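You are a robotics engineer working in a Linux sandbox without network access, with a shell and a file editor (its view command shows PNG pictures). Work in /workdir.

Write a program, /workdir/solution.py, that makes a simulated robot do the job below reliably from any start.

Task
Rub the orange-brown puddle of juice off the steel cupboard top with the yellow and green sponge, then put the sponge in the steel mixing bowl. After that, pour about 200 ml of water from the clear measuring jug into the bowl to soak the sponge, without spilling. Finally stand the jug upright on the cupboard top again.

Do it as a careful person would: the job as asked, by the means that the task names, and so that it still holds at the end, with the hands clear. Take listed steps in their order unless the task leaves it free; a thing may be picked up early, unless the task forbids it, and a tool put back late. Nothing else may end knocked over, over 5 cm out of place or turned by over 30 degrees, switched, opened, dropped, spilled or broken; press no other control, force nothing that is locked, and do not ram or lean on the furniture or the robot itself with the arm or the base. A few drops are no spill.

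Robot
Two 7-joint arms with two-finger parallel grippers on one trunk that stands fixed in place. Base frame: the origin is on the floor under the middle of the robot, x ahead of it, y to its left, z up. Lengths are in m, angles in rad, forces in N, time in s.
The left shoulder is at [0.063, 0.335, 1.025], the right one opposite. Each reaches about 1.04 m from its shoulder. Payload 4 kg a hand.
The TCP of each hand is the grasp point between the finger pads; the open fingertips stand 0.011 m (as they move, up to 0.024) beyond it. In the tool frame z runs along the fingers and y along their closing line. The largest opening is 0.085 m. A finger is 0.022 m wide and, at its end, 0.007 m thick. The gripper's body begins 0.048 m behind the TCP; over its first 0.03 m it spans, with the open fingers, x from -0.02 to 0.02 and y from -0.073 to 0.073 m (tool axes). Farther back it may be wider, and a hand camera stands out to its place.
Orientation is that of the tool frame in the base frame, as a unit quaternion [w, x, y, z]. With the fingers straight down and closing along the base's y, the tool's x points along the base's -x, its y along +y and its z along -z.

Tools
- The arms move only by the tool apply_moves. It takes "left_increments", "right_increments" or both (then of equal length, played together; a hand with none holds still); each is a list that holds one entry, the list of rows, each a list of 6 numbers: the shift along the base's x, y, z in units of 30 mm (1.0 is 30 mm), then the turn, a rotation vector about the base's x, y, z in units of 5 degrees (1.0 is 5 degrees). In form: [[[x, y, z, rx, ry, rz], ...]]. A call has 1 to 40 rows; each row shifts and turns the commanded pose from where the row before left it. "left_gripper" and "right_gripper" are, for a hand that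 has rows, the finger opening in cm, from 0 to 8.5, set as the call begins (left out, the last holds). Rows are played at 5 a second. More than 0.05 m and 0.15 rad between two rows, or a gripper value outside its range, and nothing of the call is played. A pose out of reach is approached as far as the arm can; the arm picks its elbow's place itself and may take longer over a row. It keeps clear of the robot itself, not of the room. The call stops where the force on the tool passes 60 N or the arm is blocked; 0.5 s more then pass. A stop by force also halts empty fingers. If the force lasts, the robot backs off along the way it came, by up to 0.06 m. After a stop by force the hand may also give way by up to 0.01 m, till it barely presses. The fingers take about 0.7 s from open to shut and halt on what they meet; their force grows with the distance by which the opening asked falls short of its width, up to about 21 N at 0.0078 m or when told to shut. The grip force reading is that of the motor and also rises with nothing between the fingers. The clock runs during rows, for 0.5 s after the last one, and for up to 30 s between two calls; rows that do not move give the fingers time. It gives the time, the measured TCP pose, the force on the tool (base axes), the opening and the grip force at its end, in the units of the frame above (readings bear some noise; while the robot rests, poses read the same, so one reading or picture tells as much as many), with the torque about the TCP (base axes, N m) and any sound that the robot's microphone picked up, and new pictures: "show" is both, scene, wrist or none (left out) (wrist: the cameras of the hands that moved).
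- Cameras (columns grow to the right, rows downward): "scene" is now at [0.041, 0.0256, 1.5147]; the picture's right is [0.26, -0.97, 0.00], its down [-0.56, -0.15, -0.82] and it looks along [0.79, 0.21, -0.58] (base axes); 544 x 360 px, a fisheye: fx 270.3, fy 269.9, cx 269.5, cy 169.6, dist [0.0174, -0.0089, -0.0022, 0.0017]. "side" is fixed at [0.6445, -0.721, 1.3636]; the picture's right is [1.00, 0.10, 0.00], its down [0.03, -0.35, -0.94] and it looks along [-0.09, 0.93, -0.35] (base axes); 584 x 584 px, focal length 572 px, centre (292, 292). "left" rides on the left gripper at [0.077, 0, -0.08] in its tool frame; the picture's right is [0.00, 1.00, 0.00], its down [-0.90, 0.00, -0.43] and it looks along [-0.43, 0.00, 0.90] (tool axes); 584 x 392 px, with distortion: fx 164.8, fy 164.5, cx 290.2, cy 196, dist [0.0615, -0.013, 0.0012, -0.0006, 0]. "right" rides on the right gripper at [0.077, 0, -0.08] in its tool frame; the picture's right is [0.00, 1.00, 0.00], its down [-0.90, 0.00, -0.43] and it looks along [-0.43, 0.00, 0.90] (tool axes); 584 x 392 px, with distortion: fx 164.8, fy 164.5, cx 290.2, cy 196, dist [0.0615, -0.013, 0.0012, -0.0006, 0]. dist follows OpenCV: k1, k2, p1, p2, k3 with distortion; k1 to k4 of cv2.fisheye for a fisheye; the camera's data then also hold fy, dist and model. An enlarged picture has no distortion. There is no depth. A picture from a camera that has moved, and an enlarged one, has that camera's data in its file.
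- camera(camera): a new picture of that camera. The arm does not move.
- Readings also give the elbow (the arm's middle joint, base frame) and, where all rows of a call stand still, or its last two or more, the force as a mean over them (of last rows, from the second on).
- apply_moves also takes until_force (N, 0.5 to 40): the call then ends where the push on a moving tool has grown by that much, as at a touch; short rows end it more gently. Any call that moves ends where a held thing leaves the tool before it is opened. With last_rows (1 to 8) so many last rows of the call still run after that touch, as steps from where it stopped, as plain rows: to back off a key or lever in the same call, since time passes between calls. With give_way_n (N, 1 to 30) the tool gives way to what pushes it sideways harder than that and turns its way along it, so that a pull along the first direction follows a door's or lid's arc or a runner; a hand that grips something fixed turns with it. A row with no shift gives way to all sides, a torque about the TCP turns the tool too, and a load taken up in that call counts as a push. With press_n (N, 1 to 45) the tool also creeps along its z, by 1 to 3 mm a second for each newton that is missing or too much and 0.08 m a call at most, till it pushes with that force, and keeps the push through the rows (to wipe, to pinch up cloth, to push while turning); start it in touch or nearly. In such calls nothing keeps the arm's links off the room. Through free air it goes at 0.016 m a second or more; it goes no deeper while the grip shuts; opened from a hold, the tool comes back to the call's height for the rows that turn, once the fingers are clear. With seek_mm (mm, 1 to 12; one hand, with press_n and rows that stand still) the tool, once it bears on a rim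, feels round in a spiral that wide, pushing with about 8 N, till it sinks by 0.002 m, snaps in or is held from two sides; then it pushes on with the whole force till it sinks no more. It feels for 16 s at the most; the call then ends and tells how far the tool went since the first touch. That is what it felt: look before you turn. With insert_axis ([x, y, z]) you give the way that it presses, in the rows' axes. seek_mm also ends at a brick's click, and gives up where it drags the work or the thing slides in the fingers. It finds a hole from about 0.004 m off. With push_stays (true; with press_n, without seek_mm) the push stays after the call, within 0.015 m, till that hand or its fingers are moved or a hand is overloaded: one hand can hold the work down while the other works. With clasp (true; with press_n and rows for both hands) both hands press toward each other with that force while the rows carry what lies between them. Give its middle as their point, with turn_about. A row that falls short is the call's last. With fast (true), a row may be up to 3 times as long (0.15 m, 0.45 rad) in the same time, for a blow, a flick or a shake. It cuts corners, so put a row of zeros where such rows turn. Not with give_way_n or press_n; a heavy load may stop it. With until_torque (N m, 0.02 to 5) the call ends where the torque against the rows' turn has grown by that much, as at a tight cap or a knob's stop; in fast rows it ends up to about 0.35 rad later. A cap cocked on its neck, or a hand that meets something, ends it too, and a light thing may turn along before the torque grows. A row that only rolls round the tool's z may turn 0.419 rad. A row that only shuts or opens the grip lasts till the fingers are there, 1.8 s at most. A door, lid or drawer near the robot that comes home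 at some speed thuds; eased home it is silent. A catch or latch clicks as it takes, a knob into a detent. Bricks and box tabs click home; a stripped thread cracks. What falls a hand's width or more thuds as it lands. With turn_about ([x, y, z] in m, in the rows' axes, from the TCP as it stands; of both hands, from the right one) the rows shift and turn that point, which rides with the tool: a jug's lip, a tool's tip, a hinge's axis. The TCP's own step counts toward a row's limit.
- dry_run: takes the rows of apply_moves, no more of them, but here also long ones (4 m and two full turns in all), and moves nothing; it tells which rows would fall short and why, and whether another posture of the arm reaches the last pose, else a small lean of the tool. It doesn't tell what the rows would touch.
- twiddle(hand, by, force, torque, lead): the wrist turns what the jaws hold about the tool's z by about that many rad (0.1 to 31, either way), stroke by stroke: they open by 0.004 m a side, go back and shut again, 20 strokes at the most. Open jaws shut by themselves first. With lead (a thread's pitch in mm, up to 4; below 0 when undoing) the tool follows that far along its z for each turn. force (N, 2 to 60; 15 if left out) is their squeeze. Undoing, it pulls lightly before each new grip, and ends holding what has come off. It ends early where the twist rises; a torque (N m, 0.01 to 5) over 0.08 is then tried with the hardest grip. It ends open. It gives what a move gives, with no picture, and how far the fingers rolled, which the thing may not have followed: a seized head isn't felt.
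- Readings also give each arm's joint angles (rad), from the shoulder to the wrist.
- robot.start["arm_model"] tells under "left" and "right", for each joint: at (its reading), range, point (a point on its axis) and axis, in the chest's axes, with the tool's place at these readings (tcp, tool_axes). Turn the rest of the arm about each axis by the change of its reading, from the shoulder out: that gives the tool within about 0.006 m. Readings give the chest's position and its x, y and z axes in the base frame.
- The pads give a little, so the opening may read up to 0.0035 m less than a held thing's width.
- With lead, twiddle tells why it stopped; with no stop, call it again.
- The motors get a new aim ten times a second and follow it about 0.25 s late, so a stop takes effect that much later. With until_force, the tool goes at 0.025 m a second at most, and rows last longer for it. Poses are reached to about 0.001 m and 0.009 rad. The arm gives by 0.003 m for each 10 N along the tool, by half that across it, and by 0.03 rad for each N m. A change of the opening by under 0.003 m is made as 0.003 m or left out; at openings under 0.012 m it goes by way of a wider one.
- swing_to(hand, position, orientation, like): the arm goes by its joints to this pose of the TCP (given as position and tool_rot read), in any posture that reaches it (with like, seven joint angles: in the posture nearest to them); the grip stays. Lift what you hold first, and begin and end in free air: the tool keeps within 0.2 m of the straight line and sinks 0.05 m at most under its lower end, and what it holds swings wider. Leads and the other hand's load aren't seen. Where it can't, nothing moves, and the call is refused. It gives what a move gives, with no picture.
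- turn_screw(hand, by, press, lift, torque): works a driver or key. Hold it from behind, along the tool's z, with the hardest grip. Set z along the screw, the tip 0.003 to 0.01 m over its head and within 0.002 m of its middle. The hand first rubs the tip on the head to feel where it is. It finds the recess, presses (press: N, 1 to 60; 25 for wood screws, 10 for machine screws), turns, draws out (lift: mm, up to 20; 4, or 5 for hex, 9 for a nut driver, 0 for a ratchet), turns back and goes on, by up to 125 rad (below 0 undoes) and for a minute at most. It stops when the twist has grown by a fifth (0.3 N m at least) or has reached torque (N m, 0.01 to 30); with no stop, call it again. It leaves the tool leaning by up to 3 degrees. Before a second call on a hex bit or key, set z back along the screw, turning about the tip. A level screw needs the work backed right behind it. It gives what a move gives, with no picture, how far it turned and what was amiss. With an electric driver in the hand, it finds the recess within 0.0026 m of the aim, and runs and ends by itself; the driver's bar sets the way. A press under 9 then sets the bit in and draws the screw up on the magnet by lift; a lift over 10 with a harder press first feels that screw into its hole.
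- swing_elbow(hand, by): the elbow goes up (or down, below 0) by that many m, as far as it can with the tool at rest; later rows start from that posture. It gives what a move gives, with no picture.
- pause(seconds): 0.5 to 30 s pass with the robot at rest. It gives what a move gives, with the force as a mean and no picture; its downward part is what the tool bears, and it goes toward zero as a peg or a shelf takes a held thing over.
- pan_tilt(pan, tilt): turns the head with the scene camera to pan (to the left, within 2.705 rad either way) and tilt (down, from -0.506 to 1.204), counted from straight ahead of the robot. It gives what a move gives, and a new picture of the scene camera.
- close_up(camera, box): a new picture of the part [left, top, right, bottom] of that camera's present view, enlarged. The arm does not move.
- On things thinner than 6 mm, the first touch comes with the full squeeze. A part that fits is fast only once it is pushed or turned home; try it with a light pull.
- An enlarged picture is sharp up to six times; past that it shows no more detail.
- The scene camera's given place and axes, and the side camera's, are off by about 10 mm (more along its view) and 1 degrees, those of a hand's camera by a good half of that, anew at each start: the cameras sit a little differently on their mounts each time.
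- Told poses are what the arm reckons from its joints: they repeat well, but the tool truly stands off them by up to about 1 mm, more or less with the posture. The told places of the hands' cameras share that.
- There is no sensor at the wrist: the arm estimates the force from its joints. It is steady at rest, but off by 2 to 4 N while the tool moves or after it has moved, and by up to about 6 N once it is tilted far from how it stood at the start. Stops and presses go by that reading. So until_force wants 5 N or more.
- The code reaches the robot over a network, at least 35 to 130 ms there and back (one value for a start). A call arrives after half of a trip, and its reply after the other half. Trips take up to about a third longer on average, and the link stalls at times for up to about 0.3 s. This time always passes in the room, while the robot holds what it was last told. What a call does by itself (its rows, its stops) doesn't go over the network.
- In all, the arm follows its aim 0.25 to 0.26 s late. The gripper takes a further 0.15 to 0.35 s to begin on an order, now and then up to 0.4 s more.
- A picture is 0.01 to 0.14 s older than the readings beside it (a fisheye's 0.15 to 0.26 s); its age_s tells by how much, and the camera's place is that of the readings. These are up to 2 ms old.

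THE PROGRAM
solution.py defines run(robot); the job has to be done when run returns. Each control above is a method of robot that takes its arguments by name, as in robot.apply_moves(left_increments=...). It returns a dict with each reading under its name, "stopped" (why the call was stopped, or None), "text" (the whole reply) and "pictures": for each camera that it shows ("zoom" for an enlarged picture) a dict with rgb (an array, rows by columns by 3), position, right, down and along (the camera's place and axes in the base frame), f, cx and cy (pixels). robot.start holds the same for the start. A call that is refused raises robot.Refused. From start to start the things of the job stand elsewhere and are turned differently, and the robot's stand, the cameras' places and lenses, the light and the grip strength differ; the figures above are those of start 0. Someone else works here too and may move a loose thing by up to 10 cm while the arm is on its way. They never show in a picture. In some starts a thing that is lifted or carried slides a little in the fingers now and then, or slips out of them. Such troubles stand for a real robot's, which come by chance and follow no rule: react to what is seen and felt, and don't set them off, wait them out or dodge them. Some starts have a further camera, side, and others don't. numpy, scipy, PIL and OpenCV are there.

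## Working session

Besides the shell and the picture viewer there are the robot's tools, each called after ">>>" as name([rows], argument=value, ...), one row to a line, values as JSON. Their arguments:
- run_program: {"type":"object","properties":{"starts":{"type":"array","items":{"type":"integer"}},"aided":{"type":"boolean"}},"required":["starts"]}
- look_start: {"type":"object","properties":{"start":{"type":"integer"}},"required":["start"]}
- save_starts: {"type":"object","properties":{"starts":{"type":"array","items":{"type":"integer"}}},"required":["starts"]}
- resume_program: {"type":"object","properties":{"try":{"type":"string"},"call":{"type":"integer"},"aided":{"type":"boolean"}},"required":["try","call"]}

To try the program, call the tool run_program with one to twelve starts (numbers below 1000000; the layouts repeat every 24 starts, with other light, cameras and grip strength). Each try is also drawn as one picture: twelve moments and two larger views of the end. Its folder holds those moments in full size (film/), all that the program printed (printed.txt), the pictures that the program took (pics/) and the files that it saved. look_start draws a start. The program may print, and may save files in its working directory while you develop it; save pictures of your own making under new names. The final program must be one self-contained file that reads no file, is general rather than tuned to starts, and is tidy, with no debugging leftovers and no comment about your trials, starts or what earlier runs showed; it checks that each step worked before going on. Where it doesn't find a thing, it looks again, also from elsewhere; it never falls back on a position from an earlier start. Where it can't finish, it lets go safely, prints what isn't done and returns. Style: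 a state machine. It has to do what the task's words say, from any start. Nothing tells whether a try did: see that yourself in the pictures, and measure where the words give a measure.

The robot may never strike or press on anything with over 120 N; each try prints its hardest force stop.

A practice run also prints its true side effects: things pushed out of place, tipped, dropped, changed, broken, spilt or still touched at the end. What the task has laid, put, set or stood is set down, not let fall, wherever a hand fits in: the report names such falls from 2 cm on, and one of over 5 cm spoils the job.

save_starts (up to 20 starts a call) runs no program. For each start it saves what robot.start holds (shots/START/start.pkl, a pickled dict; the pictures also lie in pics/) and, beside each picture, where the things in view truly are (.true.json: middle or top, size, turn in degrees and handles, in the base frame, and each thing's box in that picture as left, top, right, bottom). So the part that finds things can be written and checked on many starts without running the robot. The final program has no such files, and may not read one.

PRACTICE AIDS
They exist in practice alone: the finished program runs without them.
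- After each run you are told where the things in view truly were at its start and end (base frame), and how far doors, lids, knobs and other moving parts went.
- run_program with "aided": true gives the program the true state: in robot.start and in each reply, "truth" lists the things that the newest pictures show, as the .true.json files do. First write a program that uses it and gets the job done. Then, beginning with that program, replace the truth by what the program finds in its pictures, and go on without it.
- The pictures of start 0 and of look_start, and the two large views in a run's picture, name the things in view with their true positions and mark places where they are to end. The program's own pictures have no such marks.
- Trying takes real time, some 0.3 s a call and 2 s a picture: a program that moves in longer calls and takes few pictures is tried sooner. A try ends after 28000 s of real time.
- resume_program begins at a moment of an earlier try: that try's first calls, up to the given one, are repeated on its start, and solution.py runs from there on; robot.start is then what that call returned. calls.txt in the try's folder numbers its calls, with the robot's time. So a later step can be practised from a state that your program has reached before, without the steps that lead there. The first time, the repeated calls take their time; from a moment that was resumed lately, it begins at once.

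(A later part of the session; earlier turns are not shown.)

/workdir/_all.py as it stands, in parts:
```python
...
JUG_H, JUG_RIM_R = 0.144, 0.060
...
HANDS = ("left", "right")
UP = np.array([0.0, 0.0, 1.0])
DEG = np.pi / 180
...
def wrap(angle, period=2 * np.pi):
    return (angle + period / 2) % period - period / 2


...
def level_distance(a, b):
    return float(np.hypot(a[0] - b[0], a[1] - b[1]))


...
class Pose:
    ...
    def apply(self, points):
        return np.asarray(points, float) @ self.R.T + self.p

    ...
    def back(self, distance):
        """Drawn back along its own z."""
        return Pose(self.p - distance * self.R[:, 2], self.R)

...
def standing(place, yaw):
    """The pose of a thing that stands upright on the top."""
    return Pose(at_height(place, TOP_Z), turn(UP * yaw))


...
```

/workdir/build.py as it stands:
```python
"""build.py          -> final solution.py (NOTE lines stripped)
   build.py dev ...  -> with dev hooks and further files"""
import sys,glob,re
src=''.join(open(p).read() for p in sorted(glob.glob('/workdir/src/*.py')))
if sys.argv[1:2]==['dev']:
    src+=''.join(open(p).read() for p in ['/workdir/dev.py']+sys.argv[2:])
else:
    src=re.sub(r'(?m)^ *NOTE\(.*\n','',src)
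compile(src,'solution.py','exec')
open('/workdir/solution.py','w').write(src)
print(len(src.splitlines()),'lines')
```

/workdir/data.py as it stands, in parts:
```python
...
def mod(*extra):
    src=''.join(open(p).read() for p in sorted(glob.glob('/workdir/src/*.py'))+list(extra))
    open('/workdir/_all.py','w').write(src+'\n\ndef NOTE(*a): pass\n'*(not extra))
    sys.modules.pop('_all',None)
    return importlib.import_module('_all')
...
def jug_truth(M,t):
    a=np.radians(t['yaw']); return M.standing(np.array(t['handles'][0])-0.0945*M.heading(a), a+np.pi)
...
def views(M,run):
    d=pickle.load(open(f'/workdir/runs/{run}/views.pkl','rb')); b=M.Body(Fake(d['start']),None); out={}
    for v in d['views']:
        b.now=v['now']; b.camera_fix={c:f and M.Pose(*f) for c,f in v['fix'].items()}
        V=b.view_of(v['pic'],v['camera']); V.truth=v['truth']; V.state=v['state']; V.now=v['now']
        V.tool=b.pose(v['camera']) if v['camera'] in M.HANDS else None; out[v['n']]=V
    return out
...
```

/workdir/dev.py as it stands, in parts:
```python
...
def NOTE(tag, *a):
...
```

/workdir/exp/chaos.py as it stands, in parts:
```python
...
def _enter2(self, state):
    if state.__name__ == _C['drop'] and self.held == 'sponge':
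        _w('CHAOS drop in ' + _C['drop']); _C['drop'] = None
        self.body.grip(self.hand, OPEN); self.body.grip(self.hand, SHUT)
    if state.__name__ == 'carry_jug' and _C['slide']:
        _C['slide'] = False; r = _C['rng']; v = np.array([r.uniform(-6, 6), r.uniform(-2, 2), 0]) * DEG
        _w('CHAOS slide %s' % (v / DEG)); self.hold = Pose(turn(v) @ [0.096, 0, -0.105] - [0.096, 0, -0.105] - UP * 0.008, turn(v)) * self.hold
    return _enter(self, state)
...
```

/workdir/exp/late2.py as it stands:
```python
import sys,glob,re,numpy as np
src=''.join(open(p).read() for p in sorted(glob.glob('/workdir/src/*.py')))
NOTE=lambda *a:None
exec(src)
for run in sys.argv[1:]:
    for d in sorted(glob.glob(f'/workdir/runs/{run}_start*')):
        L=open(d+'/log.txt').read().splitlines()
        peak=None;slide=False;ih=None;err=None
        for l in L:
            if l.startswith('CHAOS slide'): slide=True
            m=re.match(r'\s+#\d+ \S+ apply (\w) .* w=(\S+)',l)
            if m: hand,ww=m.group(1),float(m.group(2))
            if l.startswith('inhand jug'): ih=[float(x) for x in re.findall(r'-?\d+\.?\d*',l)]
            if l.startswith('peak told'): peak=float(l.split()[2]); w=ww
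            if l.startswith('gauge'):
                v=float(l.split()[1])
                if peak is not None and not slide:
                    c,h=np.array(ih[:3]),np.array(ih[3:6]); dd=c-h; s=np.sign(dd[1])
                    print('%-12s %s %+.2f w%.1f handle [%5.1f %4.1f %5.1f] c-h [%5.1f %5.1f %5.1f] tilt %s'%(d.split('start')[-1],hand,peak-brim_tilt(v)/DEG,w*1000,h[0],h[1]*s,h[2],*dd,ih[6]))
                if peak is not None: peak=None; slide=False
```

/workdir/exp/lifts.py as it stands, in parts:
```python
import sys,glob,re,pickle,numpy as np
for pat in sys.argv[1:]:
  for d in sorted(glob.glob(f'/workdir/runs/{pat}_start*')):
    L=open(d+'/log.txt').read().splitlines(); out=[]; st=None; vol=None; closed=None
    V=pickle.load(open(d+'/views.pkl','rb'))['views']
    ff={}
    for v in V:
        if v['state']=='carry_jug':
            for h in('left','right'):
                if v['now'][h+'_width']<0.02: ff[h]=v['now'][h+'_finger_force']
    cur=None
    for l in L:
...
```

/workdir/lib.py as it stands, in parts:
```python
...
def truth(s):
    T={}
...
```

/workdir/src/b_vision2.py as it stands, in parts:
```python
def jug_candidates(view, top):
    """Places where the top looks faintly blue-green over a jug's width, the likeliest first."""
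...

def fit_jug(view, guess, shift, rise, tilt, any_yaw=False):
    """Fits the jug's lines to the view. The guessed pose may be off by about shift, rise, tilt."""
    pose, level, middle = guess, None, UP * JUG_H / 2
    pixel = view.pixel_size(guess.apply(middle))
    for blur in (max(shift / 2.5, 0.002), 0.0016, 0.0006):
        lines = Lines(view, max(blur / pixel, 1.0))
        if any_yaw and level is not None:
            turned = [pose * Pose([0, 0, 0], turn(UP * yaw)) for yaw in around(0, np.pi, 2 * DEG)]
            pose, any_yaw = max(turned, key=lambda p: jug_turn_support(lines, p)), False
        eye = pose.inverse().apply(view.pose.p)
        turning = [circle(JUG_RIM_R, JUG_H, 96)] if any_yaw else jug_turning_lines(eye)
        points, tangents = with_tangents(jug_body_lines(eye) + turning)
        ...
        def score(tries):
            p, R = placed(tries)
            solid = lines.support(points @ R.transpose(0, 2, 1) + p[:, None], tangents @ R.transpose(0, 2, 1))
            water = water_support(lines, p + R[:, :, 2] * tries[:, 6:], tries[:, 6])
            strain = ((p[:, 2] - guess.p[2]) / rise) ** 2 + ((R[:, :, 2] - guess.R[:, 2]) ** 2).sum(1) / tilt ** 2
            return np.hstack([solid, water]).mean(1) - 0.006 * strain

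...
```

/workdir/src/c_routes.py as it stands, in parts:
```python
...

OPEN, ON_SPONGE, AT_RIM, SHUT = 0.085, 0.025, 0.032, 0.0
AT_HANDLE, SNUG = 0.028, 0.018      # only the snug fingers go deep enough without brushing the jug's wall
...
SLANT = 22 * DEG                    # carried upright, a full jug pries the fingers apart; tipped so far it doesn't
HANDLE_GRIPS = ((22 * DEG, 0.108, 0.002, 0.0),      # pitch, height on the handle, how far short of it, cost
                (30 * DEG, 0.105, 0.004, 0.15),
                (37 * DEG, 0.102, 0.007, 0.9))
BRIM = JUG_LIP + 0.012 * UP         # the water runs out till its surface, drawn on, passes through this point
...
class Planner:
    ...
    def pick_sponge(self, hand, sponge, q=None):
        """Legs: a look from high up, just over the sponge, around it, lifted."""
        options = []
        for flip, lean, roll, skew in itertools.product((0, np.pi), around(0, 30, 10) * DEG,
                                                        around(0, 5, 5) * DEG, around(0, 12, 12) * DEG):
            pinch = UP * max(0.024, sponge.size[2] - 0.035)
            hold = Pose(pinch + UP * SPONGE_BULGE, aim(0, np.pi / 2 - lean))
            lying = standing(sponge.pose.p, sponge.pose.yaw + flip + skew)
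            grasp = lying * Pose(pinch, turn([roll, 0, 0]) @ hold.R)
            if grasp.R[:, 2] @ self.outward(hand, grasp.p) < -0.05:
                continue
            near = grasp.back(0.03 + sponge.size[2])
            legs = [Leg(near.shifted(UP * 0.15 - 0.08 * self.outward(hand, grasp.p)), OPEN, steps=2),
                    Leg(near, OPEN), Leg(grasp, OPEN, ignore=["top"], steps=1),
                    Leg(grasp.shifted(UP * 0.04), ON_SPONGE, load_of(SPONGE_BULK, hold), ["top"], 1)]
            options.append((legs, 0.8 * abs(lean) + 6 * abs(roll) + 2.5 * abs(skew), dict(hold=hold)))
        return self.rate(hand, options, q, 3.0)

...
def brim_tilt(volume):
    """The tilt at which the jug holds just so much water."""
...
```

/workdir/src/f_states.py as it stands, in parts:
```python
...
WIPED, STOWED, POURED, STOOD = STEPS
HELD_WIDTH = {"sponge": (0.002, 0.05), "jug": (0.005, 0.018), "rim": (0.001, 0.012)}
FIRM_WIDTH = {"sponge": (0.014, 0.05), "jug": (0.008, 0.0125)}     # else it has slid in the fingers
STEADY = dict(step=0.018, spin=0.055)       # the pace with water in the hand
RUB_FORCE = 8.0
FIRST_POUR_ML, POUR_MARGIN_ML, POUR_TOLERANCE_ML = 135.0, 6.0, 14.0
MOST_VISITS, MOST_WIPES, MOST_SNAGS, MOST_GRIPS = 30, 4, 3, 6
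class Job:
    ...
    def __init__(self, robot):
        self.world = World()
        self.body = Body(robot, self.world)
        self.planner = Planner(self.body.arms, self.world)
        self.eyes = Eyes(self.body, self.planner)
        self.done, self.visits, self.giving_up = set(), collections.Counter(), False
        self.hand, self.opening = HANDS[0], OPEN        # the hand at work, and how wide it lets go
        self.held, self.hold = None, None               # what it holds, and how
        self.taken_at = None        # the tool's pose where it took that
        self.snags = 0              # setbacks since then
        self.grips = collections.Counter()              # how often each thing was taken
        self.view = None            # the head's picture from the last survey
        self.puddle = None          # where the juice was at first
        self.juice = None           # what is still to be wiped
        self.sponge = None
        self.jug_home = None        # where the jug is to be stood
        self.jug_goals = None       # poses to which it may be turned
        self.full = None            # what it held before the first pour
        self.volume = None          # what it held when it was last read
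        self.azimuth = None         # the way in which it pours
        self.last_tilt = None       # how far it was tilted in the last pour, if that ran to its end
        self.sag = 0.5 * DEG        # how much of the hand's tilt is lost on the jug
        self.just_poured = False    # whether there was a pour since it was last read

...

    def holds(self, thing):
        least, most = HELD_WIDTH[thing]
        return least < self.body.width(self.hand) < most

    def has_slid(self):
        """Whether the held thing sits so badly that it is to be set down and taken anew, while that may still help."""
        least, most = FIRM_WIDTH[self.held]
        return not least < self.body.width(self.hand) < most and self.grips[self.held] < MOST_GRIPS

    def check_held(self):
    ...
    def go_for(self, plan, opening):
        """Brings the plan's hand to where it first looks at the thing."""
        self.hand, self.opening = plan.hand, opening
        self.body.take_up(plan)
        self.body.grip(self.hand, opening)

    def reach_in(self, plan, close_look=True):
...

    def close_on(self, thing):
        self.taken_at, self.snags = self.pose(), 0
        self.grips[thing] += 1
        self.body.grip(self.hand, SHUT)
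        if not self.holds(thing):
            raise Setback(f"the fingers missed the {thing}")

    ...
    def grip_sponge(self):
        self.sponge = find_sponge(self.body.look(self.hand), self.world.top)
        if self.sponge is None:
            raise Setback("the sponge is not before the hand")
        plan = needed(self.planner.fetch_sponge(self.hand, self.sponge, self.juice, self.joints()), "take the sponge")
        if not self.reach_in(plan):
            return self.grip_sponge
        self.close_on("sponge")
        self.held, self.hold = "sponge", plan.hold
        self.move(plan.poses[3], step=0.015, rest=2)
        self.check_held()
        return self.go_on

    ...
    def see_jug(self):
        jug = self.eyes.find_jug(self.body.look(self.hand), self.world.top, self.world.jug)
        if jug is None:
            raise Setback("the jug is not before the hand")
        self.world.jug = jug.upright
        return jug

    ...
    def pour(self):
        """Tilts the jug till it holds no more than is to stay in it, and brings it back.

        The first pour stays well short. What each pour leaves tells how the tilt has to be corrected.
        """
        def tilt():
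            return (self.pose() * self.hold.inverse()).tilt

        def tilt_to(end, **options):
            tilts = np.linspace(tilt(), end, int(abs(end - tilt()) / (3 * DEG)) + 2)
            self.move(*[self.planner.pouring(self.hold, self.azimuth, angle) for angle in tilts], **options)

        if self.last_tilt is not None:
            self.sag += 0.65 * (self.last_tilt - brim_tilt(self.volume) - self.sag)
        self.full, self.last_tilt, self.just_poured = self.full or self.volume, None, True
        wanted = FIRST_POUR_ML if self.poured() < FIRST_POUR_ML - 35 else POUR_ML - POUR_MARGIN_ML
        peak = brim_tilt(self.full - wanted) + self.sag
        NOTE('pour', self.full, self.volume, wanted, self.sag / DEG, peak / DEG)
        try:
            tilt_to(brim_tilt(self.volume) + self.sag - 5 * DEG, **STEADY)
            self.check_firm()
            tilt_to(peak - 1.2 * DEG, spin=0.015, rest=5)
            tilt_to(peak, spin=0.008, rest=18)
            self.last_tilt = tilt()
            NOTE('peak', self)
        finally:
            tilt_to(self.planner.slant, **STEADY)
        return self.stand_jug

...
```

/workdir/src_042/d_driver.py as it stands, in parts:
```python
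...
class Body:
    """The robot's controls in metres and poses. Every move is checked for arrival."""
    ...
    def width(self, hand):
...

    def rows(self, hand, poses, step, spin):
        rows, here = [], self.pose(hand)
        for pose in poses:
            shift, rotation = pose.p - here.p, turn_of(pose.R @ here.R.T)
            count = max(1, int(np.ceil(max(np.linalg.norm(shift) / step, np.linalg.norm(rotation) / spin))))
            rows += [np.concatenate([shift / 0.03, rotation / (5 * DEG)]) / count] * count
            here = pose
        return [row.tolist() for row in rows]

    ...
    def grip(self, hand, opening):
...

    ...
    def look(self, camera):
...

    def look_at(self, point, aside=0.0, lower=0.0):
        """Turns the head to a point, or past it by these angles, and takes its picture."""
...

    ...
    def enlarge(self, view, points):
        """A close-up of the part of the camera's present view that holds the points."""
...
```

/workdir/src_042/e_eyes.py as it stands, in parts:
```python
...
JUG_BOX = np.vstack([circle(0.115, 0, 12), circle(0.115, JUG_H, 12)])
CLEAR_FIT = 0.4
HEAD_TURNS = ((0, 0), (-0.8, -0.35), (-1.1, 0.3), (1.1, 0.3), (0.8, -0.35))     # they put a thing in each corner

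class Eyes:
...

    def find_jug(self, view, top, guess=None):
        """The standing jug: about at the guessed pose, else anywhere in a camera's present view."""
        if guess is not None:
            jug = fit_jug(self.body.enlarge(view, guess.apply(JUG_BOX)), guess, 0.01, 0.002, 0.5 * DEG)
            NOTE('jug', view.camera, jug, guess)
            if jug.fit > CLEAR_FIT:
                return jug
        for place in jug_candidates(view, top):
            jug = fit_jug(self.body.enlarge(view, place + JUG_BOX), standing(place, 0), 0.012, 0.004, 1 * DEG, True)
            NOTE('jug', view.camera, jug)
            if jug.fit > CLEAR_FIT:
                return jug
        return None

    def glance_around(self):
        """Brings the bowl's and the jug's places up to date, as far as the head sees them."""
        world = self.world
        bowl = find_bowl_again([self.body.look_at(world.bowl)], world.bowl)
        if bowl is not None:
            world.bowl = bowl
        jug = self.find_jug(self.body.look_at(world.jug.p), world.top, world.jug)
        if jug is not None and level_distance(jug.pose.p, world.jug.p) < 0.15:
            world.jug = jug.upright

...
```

```bash
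cd /workdir && cat > /tmp/ed2.py <<'EOF'
def sub(path, old, new):
    s=open('/workdir/src/'+path).read()
    assert s.count(old)==1,(path,old,s.count(old))
    open('/workdir/src/'+path,'w').write(s.replace(old,new))

# ---- jug fit
sub('b_vision2.py','''def fit_jug(view, guess, shift, rise, tilt, any_yaw=False):
    """Fits the jug's lines to the view. The guessed pose may be off by about shift, rise, tilt."""
    pose, level, middle = guess, None, UP * JUG_H / 2
''','''def fit_jug(view, guess, any_yaw=False):
    """Fits the jug's lines to the view, starting from a guess of its pose, or of its place alone."""
    shift, rise, tilt, spin = (0.012, 0.004, DEG, np.inf) if any_yaw else (0.01, 0.002, DEG / 2, 6 * DEG)
    pose, level, middle = guess, None, UP * JUG_H / 2
''')
sub('b_vision2.py','''            strain = ((p[:, 2] - guess.p[2]) / rise) ** 2 + ((R[:, :, 2] - guess.R[:, 2]) ** 2).sum(1) / tilt ** 2
''','''            strain = ((p[:, 2] - guess.p[2]) / rise) ** 2 + (((R - guess.R) / [spin, np.inf, tilt]) ** 2).sum((1, 2))
''')
sub('e_eyes.py','''CLEAR_FIT = 0.4
''','''CLEAR_FIT, FAINT_FIT = 0.4, 0.3
''')
sub('e_eyes.py','''    def find_jug(self, view, top, guess=None):
        """The standing jug: about at the guessed pose, else anywhere in a camera's present view."""
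        if guess is not None:
            jug = fit_jug(self.body.enlarge(view, guess.apply(JUG_BOX)), guess, 0.01, 0.002, 0.5 * DEG)
            NOTE('jug', view.camera, jug, guess)
            if jug.fit > CLEAR_FIT:
                return jug
        for place in jug_candidates(view, top):
            jug = fit_jug(self.body.enlarge(view, place + JUG_BOX), standing(place, 0), 0.012, 0.004, 1 * DEG, True)
            NOTE('jug', view.camera, jug)
            if jug.fit > CLEAR_FIT:
                return jug
        return None
''','''    def find_jug(self, view, top):
        """The standing jug, anywhere in a camera's present view, or None."""
        for place in jug_candidates(view, top):
            jug = fit_jug(self.body.enlarge(view, place + JUG_BOX), standing(place, 0), any_yaw=True)
            NOTE('jug', view.camera, jug)
            if jug.fit > CLEAR_FIT:
                return jug
        return None

    def jug_again(self, view):
        """The jug if a camera's present view shows it where it is thought to stand, else None."""
        thought = self.world.jug
        jug = fit_jug(self.body.enlarge(view, thought.apply(JUG_BOX)), thought)
        NOTE('jug', view.camera, jug, thought)
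        return jug if jug.fit > FAINT_FIT and level_distance(jug.pose.p, thought.p) < 0.025 else None
''')
sub('e_eyes.py','''        jug = self.find_jug(self.body.look_at(world.jug.p), world.top, world.jug)
''','''        view = self.body.look_at(world.jug.p)
        jug = self.jug_again(view) or self.find_jug(view, world.top)
''')
sub('f_states.py','''        jug = self.eyes.find_jug(self.body.look(self.hand), self.world.top, self.world.jug)
''','''        jug = self.eyes.jug_again(self.body.look(self.hand))
''')

# ---- handle grip, sag
sub('c_routes.py','((22 * DEG, 0.108, 0.002, 0.0), ','((22 * DEG, 0.104, 0.002, 0.0), ')
sub('c_routes.py','(30 * DEG, 0.105, 0.004, 0.15)','(30 * DEG, 0.101, 0.004, 0.15)')
sub('c_routes.py','(37 * DEG, 0.102, 0.007, 0.9)','(37 * DEG, 0.098, 0.007, 0.9)')
sub('f_states.py','self.sag = 0.5 * DEG ','self.sag = 0.2 * DEG ')
sub('f_states.py','''            self.sag += 0.65 * (self.last_tilt - brim_tilt(self.volume) - self.sag)
''','''            self.sag = min(self.last_tilt - brim_tilt(self.volume), self.sag + 0.5 * DEG)
''')
sub('f_states.py','''        The first pour stays well short. What each pour leaves tells how the tilt has to be corrected.
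''','''        The first pour stays well short. What each pour leaves tells how the tilt has to be corrected;
        it is raised only little by little, as water can't be taken back.
''')
sub('f_states.py','135.0, 6.0, 14.0','135.0, 3.0, 14.0')

# ---- sponge grip
sub('c_routes.py','OPEN, ON_SPONGE, AT_RIM, SHUT = 0.085, 0.025, 0.032, 0.0','OPEN, ON_SPONGE, AT_RIM, SHUT = 0.085, 0.031, 0.032, 0.0')
sub('c_routes.py','pinch = UP * max(0.024, sponge.size[2] - 0.035)','pinch = UP * max(0.027, sponge.size[2] - 0.035)')
sub('d_driver.py','''    def rows(self, hand, poses, step, spin):
''','''    def squeeze(self, hand):
        return self.now[hand + "_finger_force"]

    def rows(self, hand, poses, step, spin):
''')
sub('f_states.py','''HELD_WIDTH = {"sponge": (0.002, 0.05), "jug": (0.005, 0.018), "rim": (0.001, 0.012)}
FIRM_WIDTH = {"sponge": (0.014, 0.05), "jug": (0.008, 0.0125)}     # else it has slid in the fingers
''','''SPONGE_SQUASH = 0.47                        # the share of the sponge's width to which the fingers close
HELD = {"sponge": (Body.squeeze, 2.0, 50.0), "jug": (Body.width, 0.005, 0.018), "rim": (Body.width, 0.001, 0.012)}
FIRM = {"sponge": (Body.squeeze, 7.0, 50.0), "jug": (Body.width, 0.008, 0.0125)}    # a reading, its least and most
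''')
sub('f_states.py','''    def holds(self, thing):
        least, most = HELD_WIDTH[thing]
        return least < self.body.width(self.hand) < most
''','''    def reads(self, reading, least, most):
        return least < reading(self.body, self.hand) < most

    def holds(self, thing):
        return self.reads(*HELD[thing])
''')
sub('f_states.py','''        least, most = FIRM_WIDTH[self.held]
        return not least < self.body.width(self.hand) < most and self.grips[self.held] < MOST_GRIPS
''','''        return not self.reads(*FIRM[self.held]) and self.grips[self.held] < MOST_GRIPS
''')
sub('f_states.py','''    def close_on(self, thing):
''','''    def close_on(self, thing, opening=SHUT):
''')
sub('f_states.py','''        self.body.grip(self.hand, SHUT)
''','''        self.body.grip(self.hand, opening)
''')
sub('f_states.py','''        self.close_on("sponge")
''','''        self.close_on("sponge", SPONGE_SQUASH * self.sponge.size[1])
''')
EOF
python /tmp/ed2.py && cat > exp/jf.py <<'EOF'
import sys; sys.path.insert(0,'/workdir')
import data,glob,os,numpy as np,multiprocessing as mp
M=data.mod(); from _all import *
def one(run):
    V=data.views(M,run); out=[]; rng=np.random.default_rng(1); ks=sorted(V)
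    for k in ks:
        v=V[k]
        if v.state in('grip_jug','turn_jug') and v.camera in HANDS and v.model!='radial' and k-1 in V and V[k-1].model=='radial' and 'measuring jug' in v.truth:
            t=data.jug_truth(M,v.truth['measuring jug'])
            g=standing(t.p+rng.normal(0,0.004,3),t.yaw+rng.normal(0,3*DEG))
            j=fit_jug(v,g)
            out.append((run,k,v.state,j.fit,np.linalg.norm((j.pose.apply([-0.0945,0,0.08])-v.truth['measuring jug']['handles'][0])[:2])*1000,wrap(j.pose.yaw-t.yaw)/DEG,wrap(g.yaw-t.yaw)/DEG))
    return out
if __name__=='__main__':
    runs=[os.path.basename(d) for r in sys.argv[1:] for d in sorted(glob.glob(f'/workdir/runs/{r}_start*'))]
    with mp.Pool(2) as p: R=sum(p.map(one,runs),[])
    for st in('grip_jug','turn_jug'):
        A=np.array([r[3:] for r in R if r[2]==st]); print(st,len(A),'fit',np.percentile(A[:,0],[0,5,50]).round(2),'handle err',np.percentile(A[:,1],[50,90,100]).round(1),'yaw err',np.percentile(abs(A[:,2]),[50,90,100]).round(1),'slope',np.polyfit(A[:,3],A[:,2],1).round(2))
    for r in R:
        if r[3]<0.36 or r[4]>8: print(r[:3],np.round(r[3:],2))
EOF
time python exp/jf.py 042 044
```

```text
grip_jug 83 fit [0.38 0.4  0.61] handle err [2.3 3.9 4.5] yaw err [0.4 1.4 2.1] slope [ 0.05 -0.01]
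turn_jug 18 fit [0.33 0.48 0.6 ] handle err [2.8 5.7 7. ] yaw err [0.6 1.5 4.1] slope [-0.09 -0.15]
('042_start67', 107, 'turn_jug') [ 0.33  6.99 -0.46 -3.91]
real	0m29.297s
user	0m49.241s
sys	0m1.139s
```

```bash
cd /workdir && sed -i 's/self.body.grip(self.hand, OPEN); self.body.grip(self.hand, SHUT)/self.body.grip(self.hand, OPEN); self.body.grip(self.hand, SPONGE_SQUASH * self.sponge.size[1])/; s/_C\[.slide.\] = r.random() < 0.4/_C["slide"] = r.random() < 0.2/' exp/chaos.py && sed -i 's/w=(\[\\d.\]+) /w=([\\d.]+) /' exp/lifts.py && python build.py dev exp/chaos.py
```

```text
1984 lines
```

>>> run_program(starts=[614941,974314,68,61,64,60,58,49,201678,5207,67,57], aided=true)

```text
start 614941: the program ran to its end; ended at 429 s after 174 calls; force stops 0; side effects: none; picture: runs/049_start614941/film.png
truly, at the start (base frame, m): sponge middle [0.664, -0.197, 0.916]; bowl top [0.628, 0.191, 0.904], turned 34.0 degrees; measuring jug middle [0.928, -0.262, 0.972], turned -166.0 degrees; steel mixing bowl middle [0.628, 0.191, 0.962], turned 34.0 degrees; steel cupboard top top [0.792, -0.05, 0.9], turned -90.0 degrees
truly, at the end (base frame, m): sponge middle [0.637, 0.2, 0.923]; bowl top [0.628, 0.191, 0.904], turned 34.0 degrees; measuring jug middle [0.815, -0.26, 0.972], turned -115.0 degrees; steel mixing bowl middle [0.628, 0.191, 0.962], turned 34.0 degrees; steel cupboard top top [0.792, -0.05, 0.9], turned -90.0 degrees
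truly, parts that move: left steel cupboard sliding door slides from 0 (shut) to 640 (open) mm: 0 at the start, 0 to 0 on the way, 0 at the end; spray bottle trigger turns from 0 (shut) to 20 (open) degrees: -0 at the start, -0 to -0 on the way, -0 at the end
wipe: the sponge is no longer in the hand
turn_jug: the jug is not before the hand
Poured about 192 ml.

start 974314: the program ran to its end; ended at 477 s after 180 calls; force stops 0; side effects: none; picture: runs/049_start974314/film.png
truly, at the start (base frame, m): sponge middle [0.547, -0.25, 0.916]; measuring jug middle [0.719, -0.135, 0.972], turned -62.0 degrees; steel mixing bowl middle [0.619, 0.409, 0.962], turned 98.0 degrees; steel cupboard top top [0.742, 0.0, 0.9], turned -90.0 degrees
truly, at the end (base frame, m): sponge middle [0.632, 0.41, 0.923]; measuring jug middle [0.694, -0.144, 0.972], turned -87.0 degrees; steel mixing bowl middle [0.619, 0.409, 0.962], turned 98.0 degrees; steel cupboard top top [0.742, 0.0, 0.9], turned -90.0 degrees
truly, parts that move: right steel cupboard sliding door slides from 0 (shut) to 640 (open) mm: 0 at the start, 0 to 0 on the way, 0 at the end; left steel cupboard sliding door slides from 0 (shut) to 640 (open) mm: 0 at the start, 0 to 0 on the way, 0 at the end
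wipe: the sponge is no longer in the hand
turn_jug: the jug is not before the hand
Poured about 198 ml.

start 68: the program ran to its end; ended at 254 s after 100 calls; force stops 0; side effects: sponge on the floor; picture: runs/049_start68/film.png
truly, at the start (base frame, m): sponge middle [0.655, 0.041, 0.916]; measuring jug middle [0.86, 0.035, 0.972], turned 165.0 degrees; steel mixing bowl middle [0.68, 0.298, 0.962], turned -95.0 degrees; steel cupboard top top [0.742, 0.0, 0.9], turned -90.0 degrees
truly, at the end (base frame, m): sponge middle [0.748, 0.513, 0.032]; bowl top [0.68, 0.298, 0.904], turned -95.0 degrees; measuring jug middle [0.86, 0.035, 0.972], turned 165.0 degrees; steel mixing bowl middle [0.68, 0.298, 0.962], turned -95.0 degrees; steel cupboard top top [0.742, 0.0, 0.9], turned -90.0 degrees
truly, parts that move: spray bottle trigger turns from 0 (shut) to 20 (open) degrees: -0 at the start, -0 to -0 on the way, -0 at the end
fetch_sponge: no way to reach the sponge
stow_sponge: the sponge is no longer in the hand
fetch_sponge: no way to reach the sponge
fetch_sponge: the sponge is not to be seen
Not done: put the sponge in the bowl
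Not done: pour the water
Not done: stand the jug on the top

start 61: the program ran to its end; ended at 414 s after 173 calls; force stops 0; side effects: none; picture: runs/049_start61/film.png
truly, at the start (base frame, m): sponge middle [0.664, -0.197, 0.916]; bowl top [0.628, 0.191, 0.904], turned 34.0 degrees; measuring jug middle [0.928, -0.262, 0.972], turned -166.0 degrees; steel mixing bowl middle [0.628, 0.191, 0.962], turned 34.0 degrees; steel cupboard top top [0.792, -0.05, 0.9], turned -90.0 degrees
truly, at the end (base frame, m): sponge middle [0.639, 0.203, 0.925]; bowl top [0.628, 0.191, 0.904], turned 34.0 degrees; measuring jug middle [0.863, -0.266, 0.972], turned -135.0 degrees; steel mixing bowl middle [0.628, 0.191, 0.962], turned 34.0 degrees; steel cupboard top top [0.792, -0.05, 0.9], turned -90.0 degrees
truly, parts that move: right steel cupboard sliding door slides from 0 (shut) to 640 (open) mm: 0 at the start, 0 to 0 on the way, 0 at the end; left steel cupboard sliding door slides from 0 (shut) to 640 (open) mm: 0 at the start, 0 to 0 on the way, 0 at the end; spray bottle trigger turns from 0 (shut) to 20 (open) degrees: -0 at the start, -0 to -0 on the way, -0 at the end
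stow_sponge: the sponge is no longer in the hand
grip_jug: the jug is not before the hand
Poured about 192 ml.

start 64: the program ran to its end; ended at 466 s after 186 calls; force stops 0; side effects: none; picture: runs/049_start64/film.png
truly, at the start (base frame, m): sponge middle [0.465, -0.592, 0.916]; measuring jug middle [0.626, -0.8, 0.972], turned 139.0 degrees; steel mixing bowl middle [0.709, -0.213, 0.962], turned 167.0 degrees; steel cupboard top top [0.525, -0.595, 0.9], turned -135.0 degrees
truly, at the end (base frame, m): sponge middle [0.713, -0.212, 0.92]; measuring jug middle [0.55, -0.718, 0.972], turned 108.0 degrees; steel mixing bowl middle [0.709, -0.213, 0.962], turned 167.0 degrees; steel cupboard top top [0.525, -0.595, 0.9], turned -135.0 degrees
truly, parts that move: left steel cupboard sliding door slides from 0 (shut) to 640 (open) mm: 0 at the start, 0 to 0 on the way, 0 at the end
check_top: the sponge is no longer in the hand
grip_jug: the jug is not before the hand
Poured about 210 ml.

start 60: the program ran to its end; ended at 396 s after 158 calls; force stops 0; side effects: none; picture: runs/049_start60/film.png
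truly, at the start (base frame, m): sponge middle [0.56, -0.3, 0.916]; measuring jug middle [0.941, -0.079, 0.972], turned -50.0 degrees; steel mixing bowl middle [0.705, 0.345, 0.962], turned -178.0 degrees; steel cupboard top top [0.792, 0.0, 0.9], turned -90.0 degrees
truly, at the end (base frame, m): sponge middle [0.718, 0.345, 0.923]; bowl top [0.705, 0.345, 0.904], turned -178.0 degrees; measuring jug middle [0.83, -0.076, 0.972], turned -38.0 degrees; steel mixing bowl middle [0.705, 0.345, 0.962], turned -178.0 degrees; steel cupboard top top [0.792, 0.0, 0.9], turned -90.0 degrees
truly, parts that move: right steel cupboard sliding door slides from 0 (shut) to 640 (open) mm: 0 at the start, 0 to 0 on the way, 0 at the end; left steel cupboard sliding door slides from 0 (shut) to 640 (open) mm: 0 at the start, 0 to 0 on the way, 0 at the end; spray bottle trigger turns from 0 (shut) to 20 (open) degrees: -0 at the start, -0 to -0 on the way, -0 at the end
wipe: the sponge is no longer in the hand
Poured about 198 ml.

start 58: the program ran to its end; ended at 471 s after 183 calls; force stops 0; side effects: none; picture: runs/049_start58/film.png
truly, at the start (base frame, m): sponge middle [0.547, -0.25, 0.916]; measuring jug middle [0.719, -0.135, 0.972], turned -62.0 degrees; steel mixing bowl middle [0.619, 0.409, 0.962], turned 98.0 degrees; steel cupboard top top [0.742, 0.0, 0.9], turned -90.0 degrees
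truly, at the end (base frame, m): sponge middle [0.622, 0.41, 0.92]; measuring jug middle [0.684, -0.146, 0.972], turned -95.0 degrees; steel mixing bowl middle [0.619, 0.409, 0.962], turned 98.0 degrees; steel cupboard top top [0.742, 0.0, 0.9], turned -90.0 degrees
truly, parts that move: right steel cupboard sliding door slides from 0 (shut) to 640 (open) mm: 0 at the start, 0 to 0 on the way, 0 at the end; left steel cupboard sliding door slides from 0 (shut) to 640 (open) mm: 0 at the start, 0 to 0 on the way, 0 at the end; spray bottle trigger turns from 0 (shut) to 20 (open) degrees: -0 at the start, -0 to -0 on the way, -0 at the end
turn_jug: the jug is not before the hand
grip_jug: no way to take the jug's handle
Poured about 206 ml.

start 49: the program ran to its end; ended at 559 s after 227 calls; force stops 0; side effects: none; picture: runs/049_start49/film.png
truly, at the start (base frame, m): sponge middle [0.7, -0.267, 0.916]; bowl top [0.643, 0.258, 0.904], turned -84.0 degrees; measuring jug middle [0.941, 0.119, 0.972], turned 154.0 degrees; steel mixing bowl middle [0.643, 0.258, 0.962], turned -84.0 degrees; steel cupboard top top [0.742, -0.05, 0.9], turned -90.0 degrees
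truly, at the end (base frame, m): sponge middle [0.643, 0.259, 0.92]; measuring jug middle [0.876, 0.092, 0.972], turned -110.0 degrees; steel mixing bowl middle [0.643, 0.258, 0.962], turned -84.0 degrees; steel cupboard top top [0.742, -0.05, 0.9], turned -90.0 degrees
truly, parts that move: spray bottle trigger turns from 0 (shut) to 20 (open) degrees: -0 at the start, -0 to -0 on the way, -0 at the end; left steel cupboard sliding door slides from 0 (shut) to 640 (open) mm: 0 at the start, 0 to 0 on the way, 0 at the end
wipe: the sponge is no longer in the hand
fetch_rim: no way to reach the jug
Poured about 202 ml.

start 201678: the program ran to its end; ended at 607 s after 247 calls; force stops 0; side effects: none; picture: runs/049_start201678/film.png
truly, at the start (base frame, m): sponge middle [0.486, -0.219, 0.916]; bowl top [0.649, 0.309, 0.904], turned 18.0 degrees; measuring jug middle [0.769, -0.154, 0.972], turned -98.0 degrees; steel mixing bowl middle [0.649, 0.309, 0.962], turned 18.0 degrees; steel cupboard top top [0.742, -0.05, 0.9], turned -90.0 degrees
truly, at the end (base frame, m): sponge middle [0.651, 0.31, 0.92]; measuring jug middle [0.663, -0.065, 0.972], turned -101.0 degrees; steel mixing bowl middle [0.649, 0.309, 0.962], turned 18.0 degrees
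truly, parts that move: right steel cupboard sliding door slides from 0 (shut) to 640 (open) mm: 0 at the start, 0 to 0 on the way, 0 at the end; left steel cupboard sliding door slides from 0 (shut) to 640 (open) mm: 0 at the start, 0 to 0 on the way, 0 at the end
stow_sponge: the sponge is no longer in the hand
grip_sponge: no way to take the sponge
grip_sponge: no way to take the sponge
grip_sponge: no way to take the sponge
grip_sponge: no way to take the sponge
carry_jug: the bowl is not to be seen
Poured about 199 ml.

start 5207: the program ran to its end; ended at 384 s after 159 calls; force stops 0; side effects: none; picture: runs/049_start5207/film.png
truly, at the start (base frame, m): sponge middle [0.574, -0.243, 0.916]; bowl top [0.665, 0.27, 0.904], turned -25.0 degrees; measuring jug middle [0.829, -0.035, 0.972], turned 86.0 degrees; steel mixing bowl middle [0.665, 0.27, 0.962], turned -25.0 degrees; steel cupboard top top [0.742, -0.05, 0.9], turned -90.0 degrees
truly, at the end (base frame, m): sponge middle [0.666, 0.27, 0.92]; measuring jug middle [0.826, -0.038, 0.972], turned 86.0 degrees; steel mixing bowl middle [0.665, 0.27, 0.962], turned -25.0 degrees; steel cupboard top top [0.742, -0.05, 0.9], turned -90.0 degrees
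truly, parts that move: right steel cupboard sliding door slides from 0 (shut) to 640 (open) mm: 0 at the start, 0 to 0 on the way, 0 at the end; left steel cupboard sliding door slides from 0 (shut) to 640 (open) mm: 0 at the start, 0 to 0 on the way, 0 at the end
check_top: the sponge is no longer in the hand
Poured about 197 ml.

start 67: the program ran to its end; ended at 534 s after 199 calls; force stops 0; side effects: none; picture: runs/049_start67/film.png
truly, at the start (base frame, m): sponge middle [0.613, -0.355, 0.916]; bowl top [0.632, 0.343, 0.904], turned -77.0 degrees; measuring jug middle [0.763, -0.049, 0.972], turned 5.0 degrees; steel mixing bowl middle [0.632, 0.343, 0.962], turned -77.0 degrees; steel cupboard top top [0.792, -0.05, 0.9], turned -90.0 degrees
truly, at the end (base frame, m): sponge middle [0.644, 0.345, 0.922]; measuring jug middle [0.7, -0.092, 0.972], turned 16.0 degrees; steel mixing bowl middle [0.632, 0.343, 0.962], turned -77.0 degrees; steel cupboard top top [0.792, -0.05, 0.9], turned -90.0 degrees
truly, parts that move: right steel cupboard sliding door slides from 0 (shut) to 640 (open) mm: 0 at the start, 0 to 0 on the way, 0 at the end; left steel cupboard sliding door slides from 0 (shut) to 640 (open) mm: 0 at the start, 0 to 0 on the way, 0 at the end
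wipe: the sponge is no longer in the hand
turn_jug: the jug is not before the hand
Poured about 198 ml.

start 57: the program ran to its end; ended at 394 s after 157 calls; force stops 0; side effects: none; picture: runs/049_start57/film.png
truly, at the start (base frame, m): sponge middle [0.823, 0.358, 0.916]; bowl top [0.243, 0.677, 0.904], turned 30.0 degrees; measuring jug middle [0.829, 0.598, 0.972], turned 99.0 degrees; steel mixing bowl middle [0.243, 0.677, 0.962], turned 30.0 degrees; steel cupboard top top [0.631, 0.489, 0.9], turned -45.0 degrees
truly, at the end (base frame, m): sponge middle [0.243, 0.674, 0.92]; measuring jug middle [0.83, 0.596, 0.972], turned 100.0 degrees; steel mixing bowl middle [0.243, 0.677, 0.962], turned 30.0 degrees; steel cupboard top top [0.631, 0.489, 0.9], turned -45.0 degrees; calculator middle [0.083, 0.875, 0.91], turned -45.0 degrees
truly, parts that move: left steel cupboard sliding door slides from 0 (shut) to 640 (open) mm: 0 at the start, 0 to 0 on the way, 0 at the end
check_top: the sponge is no longer in the hand
Poured about 200 ml.
```

```bash
cd /workdir && sed -i 's/w=(\\S+)/w=(\\S+)/' exp/late.py; python exp/late.py 049; python exp/late2.py 049 | awk '{print $3,$4,$6,$7,$8}' | tr '\n' ';' | cut -c1-1200; echo; python brief.py 049 | grep -v '!\|gauge' | cut -c1-170; awk '/== check_top/{p=1} /== survey/{if(p)exit} p' runs/049_start68/log.txt | cut -c1-170
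```

```text
049_start201678 l -0.12 (137 w9.9) | -0.03 ( 62 w9.9)
049_start49 l +1.58 ( 93 w9.6)S | -0.35 ( 70 w9.6) | -0.39 ( 38 w9.6)
049_start5207 l -0.17 (145 w9.7) | -0.19 ( 52 w9.7)
049_start57 l +0.68 (122 w10.1) | +0.80 ( 77 w10.1)
049_start58 l -0.35 (156 w9.6) | -0.74 ( 50 w9.6)
049_start60 r -0.07 (146 w9.5) | -0.15 ( 52 w9.5)
049_start61 r +0.21 (129 w9.5) | +0.28 ( 64 w9.5)
049_start614941 r +0.80 (118 w9.5) | +0.59 ( 74 w10.0)
049_start64 r -0.07 (140 w9.6) | -0.51 ( 70 w9.6)
049_start67 l +0.21 (134 w9.7) | -0.16 ( 64 w9.7)
049_start68 l 
049_start974314 l +0.31 (133 w9.7) | +0.26 ( 62 w9.7)
mean 0.04 sd 0.41 within 0.16 ml/deg 25.644267167761424
-0.12 w9.9 [-15.0 -0.6 18.9];-0.03 w9.9 [-14.8 -0.7 18.8];-0.35 w9.6 [-20.1 -1.1 15.1];-0.39 w9.6 [-17.7 -0.3 14.7];-0.17 w9.7 [-18.2 -0.3 15.1];-0.19 w9.7 [-18.7 0.2 16.1];+0.68 w10.1 [-20.2 0.1 15.3];+0.80 w10.1 [-19.7 -0.0 14.9];-0.35 w9.6 [-17.1 -0.7 15.6];-0.74 w9.6 [-17.1 -0.6 17.6];-0.07 w9.5 [-22.8 0.1 10.4];-0.15 w9.5 [-23.4 0.1 15.7];+0.21 w9.5 [-22.3 -0.7 10.4];+0.28 w9.5 [-22.7 -0.4 10.1];+0.80 w9.5 [-18.1 0.3 12.5];+0.59 w10.0 [-21.2 0.9 23.9];-0.07 w9.6 [-22.2 -1.6 19.8];-0.51 w9.6 [-19.0 -1.6 16.2];+0.21 w9.7 [-22.2 0.1 12.3];-0.16 w9.7 [-23.5 0.4 12.1];+0.31 w9.7 [-22.0 -2.4 18.7];+0.26 w9.7 [-22.9 -2.4 12.1];

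049_start49 S fs g g g W REC S fs g g W c st lay S fs g g st S fj fr fj fr REC S fj fr TURN S fj fr TURN S fj G G cj P sj G cj P sj G cj P sj G S fin
     sponge in hand [-12   4  46] [-2  0 19]
049_start57 S fs g g g g g g W c REC S fs g g W c st S fj G G cj P sj G cj P sj G S fin
     sponge in hand [-9  1 18] [-3  0 20]
049_start58 S fs g g g W c st lay S fs g g st S fj fr TURN REC S fj G REC S fj fr TURN S fj G G cj P sj G cj P sj G S fin
     sponge in hand [-3  0 20]
049_start60 S fs g g W REC S fs g g W c st S fj fr TURN S fj G G cj P sj G cj P sj G S fin
     sponge in hand [-21  -3  41] [-7 -1 19]
049_start61 S fs g g g W c st REC S fs g g st S fj G REC S fj fr TURN S fj G G cj P sj G cj P sj G S fin
     sponge in hand [-5  0 19]
049_start64 S fs g g W c REC S fs g g W c st S fj G REC S fj fr TURN TURN TURN TURN TURN S fj G G cj P sj G cj P sj G S fin
     sponge in hand [ 0  0 20]
049_start67 S fs g g W REC S fs g g g g W c st lay S fs g g st S fj fr TURN REC S fj fr TURN S fj G G cj P sj G cj P sj G S fin
     sponge in hand [21  0 42] [ 4  0 22] [-3  0 20]
049_start68 S fs REC S fs g g W c st REC S fs REC S fs GIVEUP REC fin
     sponge in hand [-2  0 19]
049_start5207 S fs g g g W c REC S fs g g W c st S fj G G cj cj P sj G cj P sj G S fin
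     MOVED carry_jug measuring jug [0.73  0.4   1.145] [-98.   7.  -1.]
     sponge in hand [-5  0 21] [-1  0 22]
049_start201678 S fs g g W c st REC S fs g g REC S fs g g REC S fs g g REC S fs g g REC S fs g g st lay S fs g g st S fj G G cj REC sj S fj G G cj P sj G cj P sj G S fin
     sponge in hand [-5  0 21]
049_start614941 S fs g g g W REC S fs g g W c st S fj fr TURN REC S fj fr TURN TURN S fj G G cj P sj G cj P sj G S fin
     sponge in hand [-20   0  42] [-8  0 20]
049_start974314 S fs g g g W REC S fs g g W c st S fj fr TURN REC S fj fr TURN S fj G G cj P sj G G cj P sj G S fin
     sponge in hand [ 2 -1 48] [-9  1 22]
== check_top  t=99 call=39
   truth: sponge [0.471, -0.03, 0.95] -> [0.557, 0.178, 1.082] yaw None
   #40 101.8 apply l n=11  p=[0.557 0.179 1.1  ] w=0.0316 g=11.3 F=[-1.  1. -3.] q=[ 0.11  0.48 -0.14  1.07 -0.1   1.55  1.34] 
inhand sponge [-1.6  0.6 19. ] 
   #41 picture pan_tilt 
   #42 picture close_up scene
left [] 1.0
== go_on  t=103 call=42
CHAOS drop in stow_sponge
   truth: sponge [0.557, 0.178, 1.081] -> [0.748, 0.512, 0.032] yaw None
   #43 105.9 apply l n=7 {'left_gripper': 8.5} p=[0.558 0.18  1.1  ] w=0.0852 g=0.0 F=[ 0.  2. -3.] q=[ 0.11  0.48 -0.14  1.07 -0.1   1.55  1.34] 
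      text: heard: thud, thud, thud
   #44 108.7 apply l n=7 {'left_gripper': np.float64(2.82)} p=[0.558 0.18  1.1  ] w=0.0288 g=0.1 F=[ 0.  2. -3.] q=[ 0.11  0.48 -0.14  1.07 -0.1   1.55  1.34] 
== stow_sponge  t=109 call=44
   #45 111.0 apply l n=8  p=[0.684 0.301 1.099] w=0.0288 g=0.1 F=[ 1.  0. -0.] q=[-0.04  0.77 -0.01  0.55 -0.15  1.74  1.04] 
== recover  t=111 call=45
   #46 113.7 apply l n=7 {'left_gripper': 8.5} p=[0.683 0.301 1.1  ] w=0.0852 g=0.1 F=[ 1.  0. -0.] q=[-0.04  0.77 -0.01  0.55 -0.15  1.74  1.04] 
== go_on  t=114 call=46
```

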